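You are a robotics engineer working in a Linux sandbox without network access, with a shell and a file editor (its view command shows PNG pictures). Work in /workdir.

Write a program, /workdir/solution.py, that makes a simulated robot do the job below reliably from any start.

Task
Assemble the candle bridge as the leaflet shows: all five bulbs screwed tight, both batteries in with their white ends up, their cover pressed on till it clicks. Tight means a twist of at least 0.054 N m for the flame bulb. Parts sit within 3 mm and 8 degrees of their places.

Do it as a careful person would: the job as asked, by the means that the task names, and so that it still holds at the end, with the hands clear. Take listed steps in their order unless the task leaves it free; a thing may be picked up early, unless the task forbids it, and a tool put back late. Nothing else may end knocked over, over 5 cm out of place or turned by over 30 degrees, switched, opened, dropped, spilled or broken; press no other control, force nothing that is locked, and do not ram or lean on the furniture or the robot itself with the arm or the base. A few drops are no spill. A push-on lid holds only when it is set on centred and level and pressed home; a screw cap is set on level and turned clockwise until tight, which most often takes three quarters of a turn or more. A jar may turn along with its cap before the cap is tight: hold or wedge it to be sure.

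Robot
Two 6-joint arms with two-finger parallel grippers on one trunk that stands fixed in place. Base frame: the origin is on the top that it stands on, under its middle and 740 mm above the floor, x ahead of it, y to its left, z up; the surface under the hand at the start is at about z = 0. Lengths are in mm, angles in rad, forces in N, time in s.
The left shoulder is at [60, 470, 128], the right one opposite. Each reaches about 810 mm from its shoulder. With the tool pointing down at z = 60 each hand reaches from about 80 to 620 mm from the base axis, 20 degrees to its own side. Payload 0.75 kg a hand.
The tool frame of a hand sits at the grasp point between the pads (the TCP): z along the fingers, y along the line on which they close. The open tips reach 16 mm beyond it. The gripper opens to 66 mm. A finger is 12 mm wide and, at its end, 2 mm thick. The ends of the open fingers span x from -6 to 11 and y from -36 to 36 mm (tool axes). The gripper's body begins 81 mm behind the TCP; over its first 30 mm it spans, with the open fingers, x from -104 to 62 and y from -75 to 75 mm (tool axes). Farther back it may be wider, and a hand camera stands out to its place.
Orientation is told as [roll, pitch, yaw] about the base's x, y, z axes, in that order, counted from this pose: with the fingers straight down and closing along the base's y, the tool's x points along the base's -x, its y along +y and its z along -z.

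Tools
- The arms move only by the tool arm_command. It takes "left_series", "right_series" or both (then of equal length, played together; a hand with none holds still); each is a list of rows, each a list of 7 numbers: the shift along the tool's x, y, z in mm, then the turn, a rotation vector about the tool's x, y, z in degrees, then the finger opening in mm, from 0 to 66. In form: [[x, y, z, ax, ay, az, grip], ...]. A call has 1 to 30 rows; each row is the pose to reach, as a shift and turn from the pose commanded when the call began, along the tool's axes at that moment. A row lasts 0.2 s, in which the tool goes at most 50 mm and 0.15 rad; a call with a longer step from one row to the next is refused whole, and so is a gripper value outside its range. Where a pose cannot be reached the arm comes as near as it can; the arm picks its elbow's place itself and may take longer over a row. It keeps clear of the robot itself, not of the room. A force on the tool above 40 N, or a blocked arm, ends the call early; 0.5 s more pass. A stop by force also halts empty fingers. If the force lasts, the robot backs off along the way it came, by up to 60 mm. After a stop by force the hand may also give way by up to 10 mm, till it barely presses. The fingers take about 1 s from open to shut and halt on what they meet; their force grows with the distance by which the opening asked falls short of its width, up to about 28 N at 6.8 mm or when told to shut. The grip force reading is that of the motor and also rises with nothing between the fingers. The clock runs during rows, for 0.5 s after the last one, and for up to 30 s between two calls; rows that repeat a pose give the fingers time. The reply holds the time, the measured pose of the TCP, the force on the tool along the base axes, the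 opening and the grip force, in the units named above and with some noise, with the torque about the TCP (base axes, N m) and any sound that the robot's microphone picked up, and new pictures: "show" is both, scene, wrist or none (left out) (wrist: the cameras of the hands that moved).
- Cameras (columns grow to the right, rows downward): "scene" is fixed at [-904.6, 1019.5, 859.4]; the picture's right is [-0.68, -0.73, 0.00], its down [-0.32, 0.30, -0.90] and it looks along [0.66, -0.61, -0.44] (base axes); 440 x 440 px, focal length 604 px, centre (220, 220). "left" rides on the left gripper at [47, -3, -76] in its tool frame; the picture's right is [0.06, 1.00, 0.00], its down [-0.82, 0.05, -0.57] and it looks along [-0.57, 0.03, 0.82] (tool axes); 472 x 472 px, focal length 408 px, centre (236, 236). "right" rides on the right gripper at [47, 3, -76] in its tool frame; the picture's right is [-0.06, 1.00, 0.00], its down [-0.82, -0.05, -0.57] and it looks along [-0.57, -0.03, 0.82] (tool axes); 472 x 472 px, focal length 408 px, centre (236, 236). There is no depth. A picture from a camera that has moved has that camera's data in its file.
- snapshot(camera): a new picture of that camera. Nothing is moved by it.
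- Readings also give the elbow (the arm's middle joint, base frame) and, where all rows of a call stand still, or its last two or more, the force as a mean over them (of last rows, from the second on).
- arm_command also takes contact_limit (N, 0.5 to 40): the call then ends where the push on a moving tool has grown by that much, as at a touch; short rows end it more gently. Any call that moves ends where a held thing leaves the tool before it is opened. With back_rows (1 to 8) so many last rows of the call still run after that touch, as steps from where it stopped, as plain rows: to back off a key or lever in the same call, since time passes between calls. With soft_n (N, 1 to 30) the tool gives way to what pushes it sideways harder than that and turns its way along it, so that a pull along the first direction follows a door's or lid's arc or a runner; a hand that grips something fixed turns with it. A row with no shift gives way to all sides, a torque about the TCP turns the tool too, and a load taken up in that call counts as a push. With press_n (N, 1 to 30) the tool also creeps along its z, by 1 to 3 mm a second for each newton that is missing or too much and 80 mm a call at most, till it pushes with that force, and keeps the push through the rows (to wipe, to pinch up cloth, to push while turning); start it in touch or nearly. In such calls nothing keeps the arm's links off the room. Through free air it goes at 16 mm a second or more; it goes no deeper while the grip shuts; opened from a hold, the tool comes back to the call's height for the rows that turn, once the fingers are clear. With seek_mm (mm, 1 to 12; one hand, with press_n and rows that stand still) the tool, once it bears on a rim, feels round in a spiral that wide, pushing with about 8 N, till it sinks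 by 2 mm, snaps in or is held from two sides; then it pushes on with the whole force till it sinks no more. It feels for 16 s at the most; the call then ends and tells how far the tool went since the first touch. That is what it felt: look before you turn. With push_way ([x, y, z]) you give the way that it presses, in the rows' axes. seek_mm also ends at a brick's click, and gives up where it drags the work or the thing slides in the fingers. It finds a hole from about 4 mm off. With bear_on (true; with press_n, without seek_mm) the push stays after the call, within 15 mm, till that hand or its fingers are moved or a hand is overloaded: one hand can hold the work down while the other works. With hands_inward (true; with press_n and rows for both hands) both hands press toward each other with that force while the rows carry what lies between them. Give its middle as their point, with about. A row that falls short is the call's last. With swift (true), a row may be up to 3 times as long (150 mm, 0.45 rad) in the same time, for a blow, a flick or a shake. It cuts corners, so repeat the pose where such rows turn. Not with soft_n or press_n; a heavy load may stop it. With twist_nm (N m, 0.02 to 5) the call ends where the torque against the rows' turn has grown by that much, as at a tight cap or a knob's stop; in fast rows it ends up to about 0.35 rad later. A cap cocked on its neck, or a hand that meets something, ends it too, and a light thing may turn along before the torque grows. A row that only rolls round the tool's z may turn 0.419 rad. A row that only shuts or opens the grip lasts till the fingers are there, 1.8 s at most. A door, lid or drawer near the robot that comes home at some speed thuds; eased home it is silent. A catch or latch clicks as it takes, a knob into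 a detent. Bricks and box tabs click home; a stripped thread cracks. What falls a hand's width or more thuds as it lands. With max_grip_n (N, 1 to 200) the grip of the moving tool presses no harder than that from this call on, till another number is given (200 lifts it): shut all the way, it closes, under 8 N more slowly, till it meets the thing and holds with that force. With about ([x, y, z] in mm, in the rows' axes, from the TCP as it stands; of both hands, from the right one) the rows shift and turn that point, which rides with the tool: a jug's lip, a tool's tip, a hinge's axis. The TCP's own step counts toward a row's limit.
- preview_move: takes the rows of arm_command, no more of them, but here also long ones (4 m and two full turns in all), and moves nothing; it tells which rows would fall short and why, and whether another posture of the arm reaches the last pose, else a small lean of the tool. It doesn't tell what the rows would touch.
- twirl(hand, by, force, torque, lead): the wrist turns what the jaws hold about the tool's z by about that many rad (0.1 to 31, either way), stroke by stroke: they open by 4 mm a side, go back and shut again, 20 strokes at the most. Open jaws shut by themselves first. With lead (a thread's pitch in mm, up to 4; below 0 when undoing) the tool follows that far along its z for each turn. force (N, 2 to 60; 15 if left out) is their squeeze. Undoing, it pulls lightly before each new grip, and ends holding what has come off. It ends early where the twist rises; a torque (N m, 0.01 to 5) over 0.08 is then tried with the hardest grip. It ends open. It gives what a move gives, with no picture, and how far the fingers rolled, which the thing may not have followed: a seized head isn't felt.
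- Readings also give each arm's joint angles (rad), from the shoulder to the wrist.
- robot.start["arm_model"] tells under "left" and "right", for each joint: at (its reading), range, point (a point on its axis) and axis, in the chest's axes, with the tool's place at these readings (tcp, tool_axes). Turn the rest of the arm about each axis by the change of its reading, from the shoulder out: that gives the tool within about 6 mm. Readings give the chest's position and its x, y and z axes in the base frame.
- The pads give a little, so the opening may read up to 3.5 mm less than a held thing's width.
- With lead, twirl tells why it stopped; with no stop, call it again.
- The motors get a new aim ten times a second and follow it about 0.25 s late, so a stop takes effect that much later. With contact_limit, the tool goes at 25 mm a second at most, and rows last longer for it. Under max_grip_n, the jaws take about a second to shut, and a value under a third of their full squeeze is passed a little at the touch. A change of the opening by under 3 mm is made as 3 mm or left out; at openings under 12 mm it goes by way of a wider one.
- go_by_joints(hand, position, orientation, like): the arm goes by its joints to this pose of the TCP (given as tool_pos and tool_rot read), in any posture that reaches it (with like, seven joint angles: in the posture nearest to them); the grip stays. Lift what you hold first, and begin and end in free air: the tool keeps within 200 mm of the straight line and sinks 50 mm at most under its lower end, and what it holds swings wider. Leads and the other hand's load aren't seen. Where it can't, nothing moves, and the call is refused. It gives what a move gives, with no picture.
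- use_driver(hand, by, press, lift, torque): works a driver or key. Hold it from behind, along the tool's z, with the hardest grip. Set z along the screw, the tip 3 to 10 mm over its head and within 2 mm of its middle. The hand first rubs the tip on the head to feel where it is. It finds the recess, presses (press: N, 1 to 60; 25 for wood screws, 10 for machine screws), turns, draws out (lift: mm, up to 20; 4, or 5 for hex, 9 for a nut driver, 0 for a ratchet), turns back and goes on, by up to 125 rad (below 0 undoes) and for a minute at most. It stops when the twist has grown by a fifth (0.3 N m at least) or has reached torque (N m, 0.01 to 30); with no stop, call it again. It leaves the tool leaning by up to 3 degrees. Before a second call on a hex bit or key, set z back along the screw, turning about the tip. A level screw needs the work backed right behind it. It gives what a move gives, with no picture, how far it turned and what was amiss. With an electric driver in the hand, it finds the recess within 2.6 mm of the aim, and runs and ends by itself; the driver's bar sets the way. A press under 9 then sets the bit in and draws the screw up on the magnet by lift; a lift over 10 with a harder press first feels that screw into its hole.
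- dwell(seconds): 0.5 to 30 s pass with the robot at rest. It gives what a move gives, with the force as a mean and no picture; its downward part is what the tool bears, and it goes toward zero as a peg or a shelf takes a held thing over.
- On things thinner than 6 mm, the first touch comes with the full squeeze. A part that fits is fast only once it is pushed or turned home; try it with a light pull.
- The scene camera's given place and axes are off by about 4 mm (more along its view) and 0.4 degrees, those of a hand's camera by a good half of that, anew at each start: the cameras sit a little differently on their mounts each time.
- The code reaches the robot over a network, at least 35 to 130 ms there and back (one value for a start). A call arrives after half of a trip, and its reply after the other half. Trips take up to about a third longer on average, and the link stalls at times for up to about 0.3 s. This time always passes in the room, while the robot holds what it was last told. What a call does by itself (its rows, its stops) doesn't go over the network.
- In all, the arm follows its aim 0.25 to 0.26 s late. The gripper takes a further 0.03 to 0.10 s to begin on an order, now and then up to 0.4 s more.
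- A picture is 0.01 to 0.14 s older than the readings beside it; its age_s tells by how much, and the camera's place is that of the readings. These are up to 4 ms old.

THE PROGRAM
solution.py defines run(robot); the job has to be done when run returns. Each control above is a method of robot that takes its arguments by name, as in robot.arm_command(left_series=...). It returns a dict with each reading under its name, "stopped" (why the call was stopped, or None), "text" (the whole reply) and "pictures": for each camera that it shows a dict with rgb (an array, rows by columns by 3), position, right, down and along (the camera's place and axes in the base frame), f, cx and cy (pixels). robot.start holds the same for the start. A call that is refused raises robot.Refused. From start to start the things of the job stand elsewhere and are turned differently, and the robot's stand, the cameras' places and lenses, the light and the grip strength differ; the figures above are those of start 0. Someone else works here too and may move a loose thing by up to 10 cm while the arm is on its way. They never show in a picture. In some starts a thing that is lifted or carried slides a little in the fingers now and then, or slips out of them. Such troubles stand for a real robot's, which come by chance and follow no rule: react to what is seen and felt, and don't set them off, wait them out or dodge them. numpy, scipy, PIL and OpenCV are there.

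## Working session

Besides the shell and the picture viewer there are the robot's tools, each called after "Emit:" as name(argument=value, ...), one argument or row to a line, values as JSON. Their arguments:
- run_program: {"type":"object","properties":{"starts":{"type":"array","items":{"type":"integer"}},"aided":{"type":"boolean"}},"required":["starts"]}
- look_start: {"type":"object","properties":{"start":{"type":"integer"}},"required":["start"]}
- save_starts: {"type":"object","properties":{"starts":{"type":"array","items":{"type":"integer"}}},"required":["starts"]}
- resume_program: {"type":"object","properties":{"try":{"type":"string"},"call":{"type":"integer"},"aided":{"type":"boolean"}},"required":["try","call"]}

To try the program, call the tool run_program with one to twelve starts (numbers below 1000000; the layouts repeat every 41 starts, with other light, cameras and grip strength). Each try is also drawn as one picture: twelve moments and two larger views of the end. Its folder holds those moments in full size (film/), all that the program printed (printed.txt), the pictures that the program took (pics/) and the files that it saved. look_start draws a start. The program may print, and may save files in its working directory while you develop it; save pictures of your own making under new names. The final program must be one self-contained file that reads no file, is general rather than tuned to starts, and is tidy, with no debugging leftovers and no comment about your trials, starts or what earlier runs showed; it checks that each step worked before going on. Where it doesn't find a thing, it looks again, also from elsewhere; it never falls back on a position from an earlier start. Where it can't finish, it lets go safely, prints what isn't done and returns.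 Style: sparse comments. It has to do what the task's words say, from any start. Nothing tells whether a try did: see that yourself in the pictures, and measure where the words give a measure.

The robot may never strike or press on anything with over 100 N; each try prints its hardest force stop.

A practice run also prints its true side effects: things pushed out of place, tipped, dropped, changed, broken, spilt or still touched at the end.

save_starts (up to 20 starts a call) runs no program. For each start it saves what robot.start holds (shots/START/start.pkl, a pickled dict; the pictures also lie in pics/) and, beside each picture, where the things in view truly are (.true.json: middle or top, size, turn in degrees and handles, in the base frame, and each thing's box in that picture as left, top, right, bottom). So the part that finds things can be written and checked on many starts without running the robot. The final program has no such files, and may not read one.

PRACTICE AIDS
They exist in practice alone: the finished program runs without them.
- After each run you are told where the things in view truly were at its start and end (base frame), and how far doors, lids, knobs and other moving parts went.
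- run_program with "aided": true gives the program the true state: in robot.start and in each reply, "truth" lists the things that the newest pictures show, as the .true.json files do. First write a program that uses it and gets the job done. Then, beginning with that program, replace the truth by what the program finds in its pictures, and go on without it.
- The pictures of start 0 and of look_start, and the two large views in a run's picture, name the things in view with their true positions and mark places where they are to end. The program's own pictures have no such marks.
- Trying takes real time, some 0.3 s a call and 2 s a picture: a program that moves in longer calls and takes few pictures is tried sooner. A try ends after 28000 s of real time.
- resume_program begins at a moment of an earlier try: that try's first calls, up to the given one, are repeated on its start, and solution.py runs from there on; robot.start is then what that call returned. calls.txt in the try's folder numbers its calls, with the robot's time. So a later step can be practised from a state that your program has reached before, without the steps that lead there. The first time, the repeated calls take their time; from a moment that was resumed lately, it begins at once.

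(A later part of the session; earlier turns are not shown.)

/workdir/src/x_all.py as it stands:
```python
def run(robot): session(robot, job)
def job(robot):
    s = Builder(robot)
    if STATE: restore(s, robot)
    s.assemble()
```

Emit:
run_program(
  starts=[1,6,7,9,13,20],
  aided=true,
)

```text
start 1: the program ran to its end; ended at 1343 s after 674 calls; force stops 0; side effects: none; picture: runs/025_start1/film.png
truly, at the start (base frame, mm): candle bridge middle [236.0, -32.0, 64.0], turned -169.0 degrees; candle collar middle [131.0, 213.0, 15.0], turned -112.0 degrees; candle sleeve middle [408.0, 229.0, 32.0], turned 107.0 degrees; candle sleeve middle [280.0, 471.0, 11.0], turned 179.0 degrees; candle collar middle [187.0, 399.0, 15.0], turned -54.0 degrees; candle sleeve middle [318.0, 337.0, 32.0], turned 115.0 degrees; candle collar middle [323.0, 226.0, 15.0], turned -153.0 degrees; candle sleeve middle [268.0, 279.0, 32.0], turned -121.0 degrees; candle collar middle [436.0, 369.0, 13.0], turned 153.0 degrees; candle sleeve middle [413.0, 272.0, 32.0], turned -102.0 degrees; battery middle [386.0, -232.0, 33.0], turned 59.0 degrees; battery middle [440.0, -386.0, 25.0], turned -87.0 degrees; flame bulb middle [190.0, -425.0, 34.0], turned -57.0 degrees; flame bulb middle [113.0, -214.0, 26.0], turned -148.0 degrees; flame bulb middle [313.0, -235.0, 34.0], turned -30.0 degrees; flame bulb middle [258.0, -353.0, 34.0], turned -172.0 degrees
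truly, at the end (base frame, mm): candle bridge middle [233.0, -36.0, 64.0], turned -166.0 degrees; candle sleeve middle [132.0, -94.0, 67.0], turned -157.0 degrees; candle collar middle [187.0, -79.0, 55.0], turned 157.0 degrees; candle sleeve middle [240.0, -65.0, 103.0], turned 60.0 degrees; candle collar middle [241.0, -66.0, 73.0], turned 58.0 degrees; candle sleeve middle [186.0, -79.0, 85.0], turned -78.0 degrees; candle collar middle [295.0, -51.0, 55.0], turned -35.0 degrees; candle sleeve middle [294.0, -52.0, 85.0], turned 18.0 degrees; candle collar middle [132.0, -93.0, 37.0], turned 96.0 degrees; candle sleeve middle [349.0, -37.0, 67.0], turned -88.0 degrees; flame bulb middle [186.0, -79.0, 127.0], turned 14.0 degrees; flame bulb middle [132.0, -93.0, 109.0], turned 43.0 degrees; flame bulb middle [349.0, -38.0, 109.0], turned -24.0 degrees; battery cover middle [224.0, -1.0, 56.0], turned 14.0 degrees; parts board middle [280.0, -310.0, 12.0], turned -90.0 degrees; parts board middle [280.0, 300.0, 12.0], turned -90.0 degrees

start 6: the program ran to its end; ended at 1115 s after 578 calls; force stops 0; side effects: none; picture: runs/025_start6/film.png
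truly, at the start (base frame, mm): candle bridge middle [272.0, -10.0, 64.0], turned -51.0 degrees; candle collar middle [198.0, 251.0, 7.0], turned 90.0 degrees; candle sleeve middle [486.0, 262.0, 32.0], turned 108.0 degrees; candle collar middle [218.0, 427.0, 11.0], turned 2.0 degrees; candle sleeve middle [500.0, 191.0, 32.0], turned 34.0 degrees; candle sleeve middle [398.0, 333.0, 32.0], turned -90.0 degrees; candle sleeve middle [555.0, 267.0, 24.0], turned 2.0 degrees; candle collar middle [422.0, 257.0, 15.0], turned 148.0 degrees; candle sleeve middle [360.0, 380.0, 32.0], turned -170.0 degrees; battery middle [528.0, -367.0, 33.0], turned -73.0 degrees; battery middle [516.0, -450.0, 25.0], turned 161.0 degrees; flame bulb middle [215.0, -379.0, 26.0], turned -19.0 degrees; flame bulb middle [231.0, -279.0, 34.0], turned 57.0 degrees; flame bulb middle [289.0, -423.0, 34.0], turned 35.0 degrees; flame bulb middle [483.0, -276.0, 34.0], turned -160.0 degrees; flame bulb middle [336.0, -394.0, 34.0], turned 132.0 degrees
truly, at the end (base frame, mm): candle bridge middle [259.0, -100.0, 64.0], turned 15.0 degrees; candle collar middle [359.0, -42.0, 37.0], turned -129.0 degrees; candle sleeve middle [143.0, -100.0, 67.0], turned 44.0 degrees; candle collar middle [251.0, -71.0, 73.0], turned 148.0 degrees; candle sleeve middle [359.0, -42.0, 67.0], turned 0.0 degrees; candle collar middle [305.0, -56.0, 55.0], turned -146.0 degrees; candle sleeve middle [305.0, -56.0, 85.0], turned 94.0 degrees; candle collar middle [197.0, -85.0, 55.0], turned 41.0 degrees; candle sleeve middle [197.0, -85.0, 85.0], turned -42.0 degrees; candle collar middle [143.0, -100.0, 37.0], turned 139.0 degrees; candle sleeve middle [251.0, -71.0, 103.0], turned 13.0 degrees; flame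 bulb middle [251.0, -71.0, 145.0], turned -6.0 degrees; flame bulb middle [197.0, -85.0, 127.0], turned 56.0 degrees; flame bulb middle [305.0, -56.0, 127.0], turned 53.0 degrees; flame bulb middle [143.0, -100.0, 109.0], turned 108.0 degrees; flame bulb middle [359.0, -41.0, 109.0], turned 152.0 degrees

start 7: the program ran to its end; ended at 1152 s after 588 calls; force stops 1, the hardest at 40 N; side effects: none; picture: runs/025_start7/film.png
truly, at the start (base frame, mm): candle bridge middle [287.0, -5.0, 64.0], turned -36.0 degrees; candle sleeve middle [497.0, 415.0, 32.0], turned 91.0 degrees; candle collar middle [174.0, 373.0, 7.0], turned -156.0 degrees; candle sleeve middle [335.0, 468.0, 11.0], turned 180.0 degrees; candle sleeve middle [501.0, 319.0, 32.0], turned -126.0 degrees; candle collar middle [390.0, 434.0, 13.0], turned -108.0 degrees; candle sleeve middle [442.0, 415.0, 32.0], turned -113.0 degrees; candle collar middle [401.0, 183.0, 15.0], turned -168.0 degrees; candle sleeve middle [504.0, 210.0, 32.0], turned 137.0 degrees; battery middle [341.0, -354.0, 33.0], turned 14.0 degrees; battery middle [476.0, -397.0, 33.0], turned 34.0 degrees; flame bulb middle [223.0, -376.0, 34.0], turned 37.0 degrees; flame bulb middle [173.0, -220.0, 9.0], turned 87.0 degrees; flame bulb middle [251.0, -330.0, 34.0], turned -79.0 degrees; flame bulb middle [337.0, -316.0, 34.0], turned -40.0 degrees; flame bulb middle [490.0, -289.0, 34.0], turned -16.0 degrees
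truly, at the end (base frame, mm): candle bridge middle [251.0, -92.0, 64.0], turned 12.0 degrees; candle collar middle [299.0, -51.0, 55.0], turned 42.0 degrees; candle sleeve middle [190.0, -75.0, 85.0], turned 15.0 degrees; candle collar middle [245.0, -64.0, 73.0], turned -27.0 degrees; candle sleeve middle [245.0, -63.0, 103.0], turned 6.0 degrees; candle collar middle [354.0, -40.0, 37.0], turned 95.0 degrees; candle sleeve middle [136.0, -87.0, 67.0], turned 152.0 degrees; candle collar middle [190.0, -75.0, 55.0], turned 103.0 degrees; candle sleeve middle [299.0, -52.0, 85.0], turned 92.0 degrees; candle collar middle [136.0, -87.0, 37.0], turned 161.0 degrees; candle sleeve middle [354.0, -39.0, 67.0], turned 103.0 degrees; flame bulb middle [300.0, -51.0, 127.0], turned 47.0 degrees; flame bulb middle [245.0, -63.0, 145.0], turned -54.0 degrees; flame bulb middle [190.0, -75.0, 127.0], turned -47.0 degrees; flame bulb middle [354.0, -39.0, 109.0], turned -35.0 degrees; flame bulb middle [135.0, -87.0, 109.0], turned -127.0 degrees

start 9: the program ran to its end; ended at 1132 s after 585 calls; force stops 0; side effects: none; picture: runs/025_start9/film.png
truly, at the start (base frame, mm): candle bridge middle [221.0, -69.0, 64.0], turned -170.0 degrees; candle sleeve middle [392.0, 365.0, 32.0], turned 160.0 degrees; candle collar middle [141.0, 227.0, 15.0], turned 123.0 degrees; candle sleeve middle [377.0, 277.0, 32.0], turned 119.0 degrees; candle collar middle [136.0, 127.0, 15.0], turned 99.0 degrees; candle sleeve middle [339.0, 370.0, 32.0], turned -87.0 degrees; candle collar middle [438.0, 276.0, 12.0], turned 108.0 degrees; candle sleeve middle [227.0, 132.0, 32.0], turned -92.0 degrees; candle collar middle [441.0, 204.0, 11.0], turned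 -162.0 degrees; candle sleeve middle [294.0, 277.0, 32.0], turned 52.0 degrees; battery middle [307.0, -372.0, 33.0], turned -56.0 degrees; battery middle [308.0, -463.0, 33.0], turned 12.0 degrees; flame bulb middle [154.0, -327.0, 34.0], turned 11.0 degrees; flame bulb middle [395.0, -365.0, 34.0], turned -172.0 degrees; flame bulb middle [244.0, -389.0, 34.0], turned -92.0 degrees; battery cover middle [231.0, -476.0, 22.0], turned 58.0 degrees
truly, at the end (base frame, mm): candle bridge middle [235.0, -28.0, 64.0], turned -166.0 degrees; candle collar middle [242.0, -57.0, 73.0], turned 71.0 degrees; candle sleeve middle [297.0, -43.0, 85.0], turned -103.0 degrees; candle collar middle [188.0, -71.0, 55.0], turned 33.0 degrees; candle sleeve middle [134.0, -85.0, 67.0], turned 20.0 degrees; candle collar middle [351.0, -29.0, 37.0], turned 153.0 degrees; candle sleeve middle [188.0, -71.0, 85.0], turned 83.0 degrees; candle collar middle [134.0, -85.0, 37.0], turned 95.0 degrees; candle sleeve middle [351.0, -29.0, 67.0], turned -19.0 degrees; candle collar middle [296.0, -43.0, 55.0], turned -109.0 degrees; candle sleeve middle [242.0, -57.0, 103.0], turned -121.0 degrees; flame bulb middle [134.0, -85.0, 109.0], turned 11.0 degrees; flame bulb middle [242.0, -57.0, 145.0], turned 30.0 degrees; flame bulb middle [296.0, -43.0, 127.0], turned -60.0 degrees; flame bulb middle [351.0, -29.0, 109.0], turned -110.0 degrees; flame bulb middle [188.0, -71.0, 127.0], turned -33.0 degrees

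start 13: the program ran to its end; ended at 922 s after 348 calls; force stops 0; side effects: none; picture: runs/025_start13/film.png
truly, at the start (base frame, mm): candle bridge middle [369.0, -20.0, 64.0], turned -86.0 degrees; candle collar middle [160.0, 202.0, 7.0], turned -78.0 degrees; candle sleeve middle [317.0, 184.0, 32.0], turned 52.0 degrees; candle sleeve middle [323.0, 314.0, 32.0], turned 89.0 degrees; candle collar middle [141.0, 314.0, 7.0], turned 14.0 degrees; candle sleeve middle [503.0, 180.0, 32.0], turned -98.0 degrees; candle collar middle [398.0, 267.0, 15.0], turned 116.0 degrees; candle sleeve middle [409.0, 378.0, 32.0], turned -94.0 degrees; battery middle [562.0, -386.0, 7.0], turned 90.0 degrees; battery middle [483.0, -325.0, 33.0], turned 72.0 degrees; flame bulb middle [264.0, -379.0, 34.0], turned 8.0 degrees; flame bulb middle [214.0, -238.0, 26.0], turned 176.0 degrees; flame bulb middle [217.0, -358.0, 26.0], turned -21.0 degrees; flame bulb middle [404.0, -260.0, 34.0], turned -15.0 degrees; flame bulb middle [526.0, -328.0, 34.0], turned 153.0 degrees; battery cover middle [358.0, -436.0, 22.0], turned 42.0 degrees
truly, at the end (base frame, mm): candle bridge middle [345.0, -18.0, 64.0], turned -94.0 degrees; candle collar middle [160.0, 202.0, 7.0], turned -78.0 degrees; candle sleeve middle [317.0, 184.0, 32.0], turned 52.0 degrees; candle collar middle [282.0, 412.0, 15.0], turned 58.0 degrees; candle sleeve middle [323.0, 314.0, 32.0], turned 89.0 degrees; candle collar middle [141.0, 314.0, 7.0], turned 14.0 degrees; candle collar middle [538.0, 313.0, 12.0], turned 89.0 degrees; candle sleeve middle [503.0, 180.0, 32.0], turned -98.0 degrees; candle collar middle [398.0, 267.0, 15.0], turned 116.0 degrees;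 candle sleeve middle [409.0, 378.0, 32.0], turned -94.0 degrees; battery middle [309.0, -29.0, 41.0], turned 53.0 degrees; battery middle [310.0, -2.0, 41.0], turned 106.0 degrees; flame bulb middle [264.0, -379.0, 34.0], turned 8.0 degrees; flame bulb middle [214.0, -238.0, 26.0], turned 176.0 degrees; flame bulb middle [217.0, -358.0, 26.0], turned -21.0 degrees; flame bulb middle [404.0, -260.0, 34.0], turned -15.0 degrees
<run_path>.Trouble: no cover can be taken

start 20: the program ran to its end; ended at 1653 s after 766 calls; force stops 0; side effects: none; picture: runs/025_start20/film.png
truly, at the start (base frame, mm): candle bridge middle [361.0, 3.0, 64.0], turned 138.0 degrees; candle collar middle [176.0, 198.0, 7.0], turned -157.0 degrees; candle sleeve middle [513.0, 274.0, 32.0], turned 135.0 degrees; candle collar middle [234.0, 389.0, 15.0], turned -47.0 degrees; candle sleeve middle [370.0, 284.0, 32.0], turned -11.0 degrees; candle collar middle [295.0, 365.0, 15.0], turned -90.0 degrees; candle sleeve middle [501.0, 322.0, 32.0], turned -143.0 degrees; candle collar middle [387.0, 219.0, 15.0], turned -116.0 degrees; candle sleeve middle [342.0, 142.0, 11.0], turned -1.0 degrees; battery middle [480.0, -150.0, 7.0], turned 179.0 degrees; battery middle [337.0, -186.0, 33.0], turned -79.0 degrees; flame bulb middle [267.0, -173.0, 26.0], turned -46.0 degrees; flame bulb middle [255.0, -290.0, 34.0], turned -160.0 degrees; flame bulb middle [220.0, -337.0, 26.0], turned -119.0 degrees; flame bulb middle [310.0, -402.0, 34.0], turned -45.0 degrees; flame bulb middle [346.0, -340.0, 34.0], turned 36.0 degrees
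truly, at the end (base frame, mm): candle bridge middle [242.0, -26.0, 64.0], turned -166.0 degrees; candle collar middle [303.0, -41.0, 55.0], turned 89.0 degrees; candle sleeve middle [303.0, -42.0, 85.0], turned 91.0 degrees; candle collar middle [249.0, -56.0, 73.0], turned 71.0 degrees; candle sleeve middle [140.0, -83.0, 67.0], turned -76.0 degrees; candle collar middle [140.0, -82.0, 37.0], turned 45.0 degrees; candle sleeve middle [357.0, -29.0, 67.0], turned -146.0 degrees; candle collar middle [358.0, -29.0, 37.0], turned -20.0 degrees; candle sleeve middle [195.0, -68.0, 85.0], turned 147.0 degrees; candle collar middle [195.0, -69.0, 55.0], turned 102.0 degrees; candle sleeve middle [249.0, -55.0, 103.0], turned 56.0 degrees; flame bulb middle [358.0, -28.0, 109.0], turned -39.0 degrees; flame bulb middle [303.0, -42.0, 127.0], turned -133.0 degrees; flame bulb middle [249.0, -55.0, 145.0], turned -117.0 degrees; flame bulb middle [195.0, -69.0, 127.0], turned -7.0 degrees; flame bulb middle [140.0, -82.0, 109.0], turned -50.0 degrees
```

```bash
cd /workdir; python3 rep.py 025
```

```text
== runs/025_start1 slots 18 real 992.73 cpu 125.17 things 18
  62 [2 cover] TROUBLE no cover can be taken choose
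  64 [2 cover] new cover [ 321.95 -463.96 15.17] 0.02 0.97
  65 [2 cover] TROUBLE no cover can be taken choose
  67 [2 cover] new cover [ 321.97 -464.09 15.65] -0.0 0.94
  71 [2 cover] lay down [ 435. -500. 14.2] [0. 0. 1.]
  104 [3 collar] STALLED
  189 [8 sleeve] TROUBLE the bridge is not where it was refit_bridge
  190 [8 sleeve] lay down [435. 490. 24.] [0. 0. 1.]
  192 [8 sleeve] bridge found [238.16 -29.7 -0.13] -165.17
  198 [8 sleeve] TROUBLE the bridge is not where it was refit_bridge
  199 [8 sleeve] lay down [195. 130. 24.] [0. 0. 1.]
  201 [8 sleeve] bridge found [238.42 -29.66 -0.23] -165.23
  207 [8 sleeve] TROUBLE the bridge is not where it was refit_bridge
  208 [8 sleeve] lay down [435. 490. 24.] [0. 0. 1.]
  210 [8 sleeve] bridge found [238.38 -29.46 -0.06] -165.21
  216 [8 sleeve] TROUBLE the bridge is not where it was refit_bridge
  217 [8 sleeve] lay down [435. 490. 24.] [0. 0. 1.]
  219 [8 sleeve] bridge found [238.62 -29.49 -0.12] -165.21
== runs/025_start6 slots 18 real 882.04 cpu 102.24 things 18
  74 [2 cover] down -3 [ 0.17 2.07 8.22 0.82 -0.15 0.04] [-1. 0.3 14.7]
  128 [5 collar] load 0.65 213 [-3.11 0.42 4.64 -0.82 0.01 -0.34]
  144 [6 collar] load 0.69 217 [ 0.5 -0.12 0.01 2.02 7.36 0.69]
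  146 [6 collar] load 0.69 208 [-2.37 0.42 3.71 -1.14 -1.35 -0.07]
  209 [10 sleeve] at [ 2.45 -0.63 1.93 -0.27 0.03 -0.05]
  211 [10 sleeve] load 0.91 186 [ 0.49 0.12 2.7 0.19 -0.65 0.26]
  216 [10 sleeve] down 5 [ 0.26 -0.71 5.08 0.06 0.53 -0.02]
== runs/025_start7 slots 18 real 888.95 cpu 109.94 things 18
  45 [1 battery] new sleeve [ 291.82 -342.31 19.21] 0.02 0.48
  86 [2 cover] STOP right stopped in row 3 (right hand): the force on the tool passed its limit at 40 N (the readings are from after the stop); the commanded pose is
  87 [2 cover] TROUBLE the cover did not click press
  88 [2 cover] lay down [ 435. -500. 14.2] [0. 0. 1.]
  89 [2 cover] load 0.92 172 [-0.59 -0.33 -4.46 -4.09 -3.88 -0.7 ]
  161 [6 collar] load 0.72 201 [-0.06 0.01 1.4 -0.51 4.08 -0.12]
  321 [15 bulb] gone sleeve [ 291.82 -342.31 19.21] 0.01
== runs/025_start9 slots 18 real 853.03 cpu 107.16 things 18
  74 [2 cover] down -3 [-0.07 2.18 8.09 1.17 -0.24 0.12] [ 1.7 5.3 13.8]
  119 [5 collar] TROUBLE no free way for the arm plan_route
  120 [5 collar] TROUBLE no free way for the arm plan_route
  124 [5 collar] load 0.73 202 [ 0.41 0.01 1.21 -0.43 5.68 -0.18]
  126 [5 collar] load 0.76 195 [-2.57 0.25 3.31 -0.07 0.09 0.09]
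== runs/025_start13 slots 3 real 605.92 cpu 113.39 things 18
  22 [] TROUBLE out of reach travel
  24 [] TROUBLE out of reach travel
  26 [] TROUBLE out of reach travel
  28 [] TROUBLE out of reach travel
  39 [0 battery] down 5 [ 1.01 1.87 4.1 0.8 -0.57 -0. ]
  42 [0 battery] STALLED
  57 [1 battery] lay down [ 150. -110. 7.] [0.24 0.97 0. ]
  100 [2 cover] TROUBLE the cover did not click press
  101 [2 cover] STOP right stopped in row 14 (right hand): the held thing left the tool; the commanded pose is now the measured one [4.8 8.7 3.2]
  102 [2 cover] TROUBLE stopped in row 14 (right hand): the held thing left the tool; the commanded pose is now the measured one move
  104 [2 cover] new sleeve [304.74 -98.91 11.04] -0.01 0.98
  105 [2 cover] search cover 0.7
  106 [2 cover] new sleeve [306.9 -61.27 10.96] 0.0 0.52
  107 [2 cover] TROUBLE no cover can be taken choose
  108 [2 cover] search cover -0.7
  109 [2 cover] TROUBLE no cover can be taken choose
  110 [2 cover] search cover 0
  111 [2 cover] TROUBLE no cover can be taken choose
  112 [2 cover] search cover 1.4
  113 [2 cover] TROUBLE no cover can be taken choose
  114 [2 cover] search cover -1.4
  115 [2 cover] gone sleeve [322.06 316.4 31.74] 0.3
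  116 [2 cover] TROUBLE no cover can be taken choose
  118 [2 cover] search cover 0.7
  119 [2 cover] new sleeve [321.18 317.36 32.14] 1.0 0.99
  120 [2 cover] TROUBLE no cover can be taken choose
  121 [2 cover] search cover -0.7
  122 [2 cover] new cover [ 307.82 -165.9 15.03] -0.11 0.48
  123 [2 cover] TROUBLE no cover can be taken choose
  124 [2 cover] gone cover [ 307.82 -165.9 15.03] 0.12
  127 [2 cover] TROUBLE the cover is not where it was pick
  129 [2 cover] search cover 0
  130 [2 cover] TROUBLE no cover can be taken choose
  131 [2 cover] search cover 1.4
  132 [2 cover] gone sleeve [304.74 -98.91 11.04] 0.26
  133 [2 cover] gone sleeve [306.9 -61.27 10.96] 0.04
  134 [2 cover] new sleeve [307.29 -98.93 11.25] 0.0 0.53
  135 [2 cover] TROUBLE no cover can be taken choose
  136 [2 cover] Traceback (most recent call last):
== runs/025_start20 slots 18 real 1160.69 cpu 144.6 things 18
  48 [1 battery] lay down [ 435. -500. 7.] [0.76 0.65 0. ]
  54 [1 battery] TROUBLE no free way for the arm plan_route
  55 [1 battery] lay down [ 435. -500. 25.] [0. 0. 1.]
  99 [3 collar] gone collar [177.7 193.65 6.49] 0.0
  102 [3 collar] TROUBLE the collar is not where it was pick
  104 [3 collar] new collar [184.49 268.39 5.9 ] 1.0 0.85
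  125 [4 collar] load 0.78 323 [ 1.5 0.02 -2.74 -0.18 -0.29 -0.13]
  142 [5 collar] load 0.72 207 [-0.01 -0.13 0.59 1.09 6.47 0.28]
  144 [5 collar] load 0.74 198 [-2.56 0.34 3.51 -0.29 -1.06 -0.05]
  156 [6 collar] at [-1.6 -1.91 -1.29 -0.22 0.23 0.08]
  192 [8 sleeve] TROUBLE the bridge is not where it was refit_bridge
  193 [8 sleeve] lay down [435. 490. 24.] [0. 0. 1.]
  195 [8 sleeve] bridge found [240.99 -27.35 -0.01] -166.61
  201 [8 sleeve] TROUBLE the bridge is not where it was refit_bridge
  202 [8 sleeve] lay down [195. 145. 24.] [0. 0. 1.]
  204 [8 sleeve] bridge found [240.27 -27.56 -0.57] -166.58
  210 [8 sleeve] TROUBLE the bridge is not where it was refit_bridge
  211 [8 sleeve] lay down [435. 490. 24.] [0. 0. 1.]
  213 [8 sleeve] bridge found [240.75 -27.27 -0.05] -166.64
  219 [8 sleeve] TROUBLE the bridge is not where it was refit_bridge
  220 [8 sleeve] lay down [435. 490. 24.] [0. 0. 1.]
  222 [8 sleeve] bridge found [240.7 -27.3 -0.25] -166.58
  228 [8 sleeve] TROUBLE the bridge is not where it was refit_bridge
  229 [8 sleeve] lay down [435. 490. 24.] [0. 0. 1.]
  231 [8 sleeve] bridge found [240.47 -27.26 -0.21] -166.55
  237 [8 sleeve] TROUBLE the bridge is not where it was refit_bridge
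  238 [8 sleeve] lay down [435. 490. 24.] [0. 0. 1.]
  240 [8 sleeve] bridge found [240.72 -27.76 -0.18] -166.58
  246 [8 sleeve] TROUBLE the bridge is not where it was refit_bridge
  247 [8 sleeve] lay down [435. 490. 24.] [0. 0. 1.]
  249 [8 sleeve] bridge found [240.34 -27.29 -0.47] -166.55
  255 [8 sleeve] TROUBLE the bridge is not where it was refit_bridge
  256 [8 sleeve] lay down [435. 490. 24.] [0. 0. 1.]
  258 [8 sleeve] bridge found [240.51 -27.41 -0.26] -166.58
  264 [8 sleeve] TROUBLE the bridge is not where it was refit_bridge
  265 [8 sleeve] lay down [435. 490. 24.] [0. 0. 1.]
  267 [8 sleeve] bridge found [240.91 -27.27 -0.26] -166.58
  389 [14 bulb] bridge 0.47 660 [ 0.02 0.63 -1.64 -0.33 0.02 -0.26]
  392 [14 bulb] bridge 0.45 664 [-0.82 0.68 1.13 -0.08 0.06 0.22]
  395 [14 bulb] bridge 0.47 666 [ 0.3 -0.73 -0.34 -0.15 -0.25 -0.69]
```

```bash
cd /workdir && ls && wc -l src/*.py && cat build.sh && cat x_all.py && cat src/rec.py
```

```text
__pycache__
ba0.py
ba1.pkl
ba1.py
build.sh
cal0.pkl
cal0.py
cal1.py
cal1_base.pkl
cal1_both.pkl
cal1_flex.pkl
cal1_plain.pkl
cal2.py
cal2_base.pkl
cal2_both.pkl
cal2_flex.pkl
cal2_plain.pkl
core.py
dev.py
ds.pkl
ds.py
err0.py
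err1.py
fr.py
hull.py
kin.py
lag.pkl
lag.py
lag1.py
lag2.py
lag3.py
lag4.py
lag5.py
ld.py
modelfit.py
montage.py
o0.txt
o1.txt
pal.pkl
pal0.py
pal1.py
pics
pm.pkl
rep.py
runs
shots
solution.py
src
start0
stats.py
sub.py
t.py
tfind.py
tplan.py
v
vis0.py
  159 src/a_base.py
  145 src/b_shapes.py
  266 src/c_vision.py
  213 src/d_arm.py
  156 src/e_world.py
  105 src/e_xfind.py
  253 src/e_zplan.py
   97 src/f_survey.py
  283 src/g_handle.py
  159 src/h_build.py
   46 src/rec.py
    5 src/x_all.py
   18 src/x_close.py
   40 src/x_collect.py
   32 src/x_one.py
   23 src/x_screw.py
   10 src/x_step.py
 2010 total
#!/bin/bash
# usage: build.sh tail.py [run call]
cd /workdir; cat src/[a-h]_*.py > core.py; cat core.py src/rec.py src/$1 > solution.py
if [ -n "$2" ]; then python3 -c "
import pickle,base64
print('STATE =',base64.b64encode(pickle.dumps(pickle.load(open('runs/$2/states.pkl','rb'))[$3])))" >> solution.py; else echo "STATE = None" >> solution.py; fi
python3 -m py_compile solution.pycat: x_all.py: No such file or directory
```

```bash
cd /workdir && cat src/a_base.py src/b_shapes.py
```

```text
"""Assemble the candle bridge: batteries, cover, collars, sleeves, bulbs.

Lengths are in mm and angles in rad. A pose is a 4x4 matrix.
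"""
import collections
import contextlib
import functools
import itertools

import cv2
import numpy as np
from scipy.optimize import least_squares, lsq_linear
from scipy.spatial import ConvexHull, cKDTree
from scipy.spatial.transform import Rotation

PI = np.pi
DEG = PI / 180
UP = np.array([0., 0., 1.])
EX = np.array([1., 0., 0.])


class Trouble(Exception):
    """A step did not go as planned."""


# ---------------------------------------------------------------- geometry

def rot(v):
    return cv2.Rodrigues(np.asarray(v, float))[0]


def rotvec(R):
    return Rotation.from_matrix(R).as_rotvec()


def rz(a):
    c, s = np.cos(a), np.sin(a)
    return np.array([[c, -s, 0], [s, c, 0], [0, 0, 1]])


def ry(a):
    c, s = np.cos(a), np.sin(a)
    return np.array([[c, 0, s], [0, 1, 0], [-s, 0, c]])


def pose(p=(0, 0, 0), R=None):
    T = np.eye(4)
    T[:3, 3] = p
    if R is not None:
        T[:3, :3] = R
    return T


def inv(T):
    return pose(-T[:3, :3].T @ T[:3, 3], T[:3, :3].T)


def apply(T, P):
    return np.asarray(P, float) @ T[:3, :3].T + T[:3, 3]


def shifted(T, d):
    return pose(T[:3, 3] + d, T[:3, :3])


def raised(T, dz):
    return shifted(T, dz * UP)


def norm(v):
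    return np.sqrt(np.einsum('...i,...i', v, v))


def unit(v):
    return np.asarray(v) / max(norm(v), 1e-9)


def wrap(a):
    return (a + PI) % (2 * PI) - PI


def heading(v):
    return np.arctan2(v[1], v[0])


def angle(a, b):
    return np.arccos(np.clip(np.dot(a, b), -1, 1))


def swing(a, b):
    """The smallest rotation that takes direction a to b."""
    axis = np.cross(a, b)
    return rot((unit(axis) if norm(axis) > 1e-6 else EX) * angle(a, b))


def hand_turn(yaw, tilt=0., roll=0.):
    """Fingers down, the camera facing along yaw; a tilt above 0 makes it look more downward."""
    return rz(yaw) @ ry(tilt) @ rot(roll * EX) @ np.diag([-1., 1, -1])


# -------------------------------------------------------------- kinematics

UPPER, FORE, HAND = np.array([59.55, 300.]), 300., 199.75
LIMITS = np.array([[-3.0, 3.0], [-1.2, 1.15], [.42, 2.75], [-2.0, 2.0], [.22, 2.15], [-2.98, 2.98]])


class Chain:
    """Nominal kinematics of one arm."""

    def __init__(self, side):
        self.sign = -1. if side == 'left' else 1.
        self.shoulder = np.array([60., -470 * self.sign, 128.])

    def forward(self, q):
        s = self.sign
        waist = rz(s * q[0])
        fore = waist @ ry(q[1] + q[2])
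        R = fore @ rz(s * q[3]) @ ry(q[4]) @ rz(s * q[5])
        elbow = self.shoulder + waist @ ry(q[1]) @ [UPPER[0], 0, UPPER[1]]
        return pose(elbow + FORE * fore[:, 2] + HAND * R[:, 2], R)

    def inverse(self, T, near=None):
        """Joint angles with the elbow up, or None where the pose is out of reach."""
        s = self.sign
        w = T[:3, 3] - HAND * T[:3, 2] - self.shoulder
        d, upper = norm(w), norm(UPPER)
        c = (d * d - upper ** 2 - FORE ** 2) / (2 * upper * FORE)
        if abs(c) > 1:
            return None
        bend, lean = np.arccos(c), np.arctan2(*UPPER)
        q2 = np.arctan2(norm(w[:2]), w[2]) - np.arctan2(FORE * np.sin(bend), upper + FORE * c) - lean
        W = (rz(heading(w)) @ ry(q2 + bend + lean)).T @ T[:3, :3]
        q = np.array([s * heading(w), q2, bend + lean, s * np.arctan2(W[1, 2], W[0, 2]),
                      np.arccos(np.clip(W[2, 2], -1, 1)), s * np.arctan2(W[2, 1], -W[2, 0])])
        if near is not None:
            q[5] = near[5] + wrap(q[5] - near[5])
        return q

    def jacobian(self, q):
        T = self.forward(q)
        return np.array([difference(self.forward(q + d), T) for d in np.eye(6) * 1e-4]).T * 1e4


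def difference(A, B):
    """Shift and rotation vector from pose B to pose A."""
    return np.r_[A[:3, 3] - B[:3, 3], rotvec(A[:3, :3] @ B[:3, :3].T)]


STIFFNESS = np.array([70., 440., 380., 130., 60., 17.]) * 1000


def lead(q, way):
    """How far the command must be ahead of the joints to move them this way against sag and friction."""
    load = (UPPER @ [np.cos(q[1]), np.sin(q[1])] + FORE * np.sin(q[1] + q[2])) / 400
    sag = np.array([0, .15 - 1.25 * load, -.4, 0, 0, 0])
    friction = np.array([.14, .35 + .63 * load, .42, .13, .15, .14])
    return (sag + way * friction) * DEG


# ------------------------------------------------------------------ shapes
# A body is a list of convex solids (points, colour), in the order in which they are painted.

def ring(r, z, x=0., y=0., n=32):
    a = np.arange(n) * 2 * PI / n
    return np.c_[x + r * np.cos(a), y + r * np.sin(a), np.full(n, z)]


def lathe(profile, x=0., y=0.):
    return np.vstack([ring(r, z, x, y) for r, z in profile])


def box(xs, ys, zs):
    return np.array(list(itertools.product(xs, ys, zs)), float)


def block(xs, ys, zs, r=2.5):
    """A box with rounded edges."""
    corners = box(xs, ys, zs)
    out = np.sign(corners - corners.mean(0))
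    ways = [unit(w) for w in itertools.product((0, 1), repeat=3) if any(w)]
    return np.vstack([corners + out * r * (w - 1) for w in ways])


def stadium(half, r, zs, y=0.):
    return np.vstack([ring(r, z, s * (half - r), y) for z in zs for s in (-1, 1)])


def moved(T, body):
    return [(apply(T, P), colour) for P, colour in body]


class Part:
    """A kind of loose part. Its frame is at its middle, with z up along its axis as it is fitted."""

    def __init__(self, name, mark, solids, mouths=()):
        self.name, self.mark, self.solids, self.mouths = name, mark, solids, mouths
        self.points = np.vstack([P for P, _ in solids])
        self.reach, self.radius = self.points.max(0)[:2]
        self.half = -self.points[:, 2].min()
        self.round = self.reach < self.radius + 1
        self.reversible = len(mouths) == 2

    def body(self, eye):
        body = sorted(self.solids, key=lambda s: -max(s[0][:, 2].min() - eye[2], eye[2] - s[0][:, 2].max()))
        return body + [(P, 'hole') for P in self.mouths if eye[2] / P[0, 2] > 1]


BATTERY = Part('battery', 'blue', [(lathe([(6.95, -25), (6.95, 10.7)]), 'blue'), (lathe([(7, 10.7), (7, 23.7)]), 'white')])
COVER = Part('cover', 'dark', [(stadium(27.7, 15.05, (-14.2, 14.2)), 'dark')], [stadium(24.9, 12.2, [-14.2])])
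COLLAR = Part('collar', 'green', [(lathe([(18, -6.4), (19.45, -4.4), (19.45, -1.5)]), 'green'),
                                  (lathe([(19.65, -1.5), (19.65, 1.5)]), 'orange'),
                                  (lathe([(19.45, 1.5), (19.45, 4.4), (18, 6.4)]), 'green')], [ring(8.25, z) for z in (-6.4, 6.4)])
SLEEVE = Part('sleeve', 'white', [(lathe([(11.05, -24), (11.05, 24)]), 'white')], [ring(8.27, z) for z in (-24, 24)])
BULB = Part('bulb', 'yellow', [(lathe([(3.5, -25.3), (4.5, -23.8), (4.5, -16.5)]), 'metal'),
                               (lathe([(6.8, -16.5), (9.15, -10.2), (9.4, 2.5), (1, 25.4)]), 'yellow')])
PARTS = BATTERY, COVER, COLLAR, SLEEVE, BULB

POST_X, POST_Y, HOLDER_Y, WELL_X = 56. * np.arange(-2, 3), 30., -36., 13.5
STEP_TOP = 66. - 18 * abs(np.arange(-2, 3))
POST_TOP = STEP_TOP + 62
PLATE = [(block((-140, 140), (-60, 60), (2, 16)), 'red'), (box((40, 110), (-46, -26), [16.1]), 'white')]
HOLDER = [(stadium(27, 14.5, (16, 42), HOLDER_Y), 'dark'), (stadium(24.35, 11.65, (42, 50), HOLDER_Y), 'dark')]
WELLS = [(ring(7.5, 50, s * WELL_X, HOLDER_Y), 'hole') for s in (-1, 1)]
STEPS = [(block((x - 27.8, x + 27.8), (4, 56), (16, z)), 'red') for x, z in zip(POST_X, STEP_TOP)]


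def post(k, low):
    x, top = POST_X[k], POST_TOP[k]
    stem = [(lathe([(7.7, low), (7.7, top - 11)], x, POST_Y), 'post')] * int(low < top - 11)
    return stem + [(lathe([(7.8, max(low, top - 11)), (7.8, max(low, top - 2.2)), (6.5, top)], x, POST_Y), 'brass'),
                   (ring(4.8, top, x, POST_Y), 'hole')]


class Slot:
    """A part's place on the bridge: its pose there, and how far above that it first meets the bridge."""

    def __init__(self, part, at, entry, column=None):
        self.part, self.pose, self.entry, self.column = part, pose(at), entry, column


OUTSIDE_IN = 0, 4, 1, 3, 2
SLOTS = ([Slot(BATTERY, (s * WELL_X, HOLDER_Y, 43), 32) for s in (-1, 1)] + [Slot(COVER, (0, HOLDER_Y, 56.2), 27)]
         + [Slot(COLLAR, (POST_X[k], POST_Y, STEP_TOP[k] + 6.4), 62, k) for k in OUTSIDE_IN]
         + [Slot(SLEEVE, (POST_X[k], POST_Y, STEP_TOP[k] + 36.8), 49.2, k) for k in OUTSIDE_IN]
         + [Slot(BULB, (POST_X[k], POST_Y, POST_TOP[k] + 16.5), 8.8, k) for k in OUTSIDE_IN])


def bridge_body(eye, seated=()):
    """The bridge with the parts that sit on it, given as {slot: pose}."""
    def solids(slot, above):
        body = moved(seated[slot], slot.part.solids)
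        return [(np.maximum(P, [-999, -999, above]), colour) for P, colour in body if P[:, 2].max() > above]

    columns = []
    for k in np.argsort(-abs(POST_X - eye[0])):
        low, here = STEP_TOP[k], [slot for slot in SLOTS if slot.column == k and slot in seated]
        columns.append(STEPS[k])
        for slot in here:
            if slot.part is not BULB:
                columns += solids(slot, 0)
                low = min(seated[slot][2, 3] + slot.part.half, POST_TOP[k] - .5)
        columns += post(k, low) + [s for slot in here if slot.part is BULB for s in solids(slot, POST_TOP[k])]
    holder = HOLDER + WELLS
    for slot in sorted((slot for slot in seated if slot.column is None), key=lambda s: (s.part is COVER, -abs(s.pose[0, 3] - eye[0]))):
        holder = holder + solids(slot, 50 * (slot.part is BATTERY))
    return PLATE + (columns + holder if eye[1] < 0 else holder + columns)


BOARD_X, BOARD_Y, BOARD_TOP = 149.5, 129.7, 8.
SLAB = (box((-BOARD_X, BOARD_X), (-BOARD_Y, BOARD_Y), (0, BOARD_TOP)), 'wood')
PEGS = [(lathe([(6.6, 8), (6.6, 22)], x, y), 'rack') for x, y in ((70, 75), (70, 20), (70, -35), (70, -90), (-10, 65))]
RACKS = [(box(*sides), 'rack') for sides in (((51, 79), (26, 104), (8, 24)), ((-23, 3), (17, 103), (8, 20)),
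                                             ((-93, -67), (-43, 103), (8, 20)))]
LEAFLET = [(np.vstack([box((0, 193), (-210.5, 210.5), [0]), box((168, 193), (-210.5, 210.5), [265])]), 'white')]
TRUNK = [(lathe([(52, 0), (52, 60), (40, 330)]), 'dark')] + [
    (lathe([(r, 0), (r, z)], 60, y), 'dark') for y in (-470, 470) for r, z in ((102, 14), (68, 190))] + [
    (box((-135, 0), (y - 62, y + 62), (0, 62)), 'dark') for y in (-470, 470)]

TIP, PAD_X = 15.4, 3.
FINGER = np.vstack([box((-1.3, 8.7), (0, 1.65), [TIP]), box((-23.3, 20.7), (6.05, 29.5), [-46])])
KNUCKLE = box((-25, 24), (6.05, 42), (-46, -81))
PALM = [box((-104, 62), (-75, 75), (-81, -235)), box((30, 68), (-24, 24), (-64, -81))]


def pair(points, width):
    return [(points + [0, width / 2, 0]) * [1, s, 1] for s in (-1, 1)]


def fingers_body(width):
    return [(P, 'finger') for P in pair(FINGER, width)]


def surface(body, spacing):
    """Points spread over the outside of a body."""
    points = []
    for P, _ in body:
        for corners in P[ConvexHull(P, qhull_options='QJ').simplices]:
            n = int(norm(corners - np.roll(corners, 1, 0)).max() / spacing) + 1
            a, b = np.nonzero(np.tri(n + 1))
            points.append(np.c_[n - a, a - b, b] @ corners / n)
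    points = np.vstack(points)
    return points[np.unique(np.round(points / spacing), axis=0, return_index=True)[1]]
```

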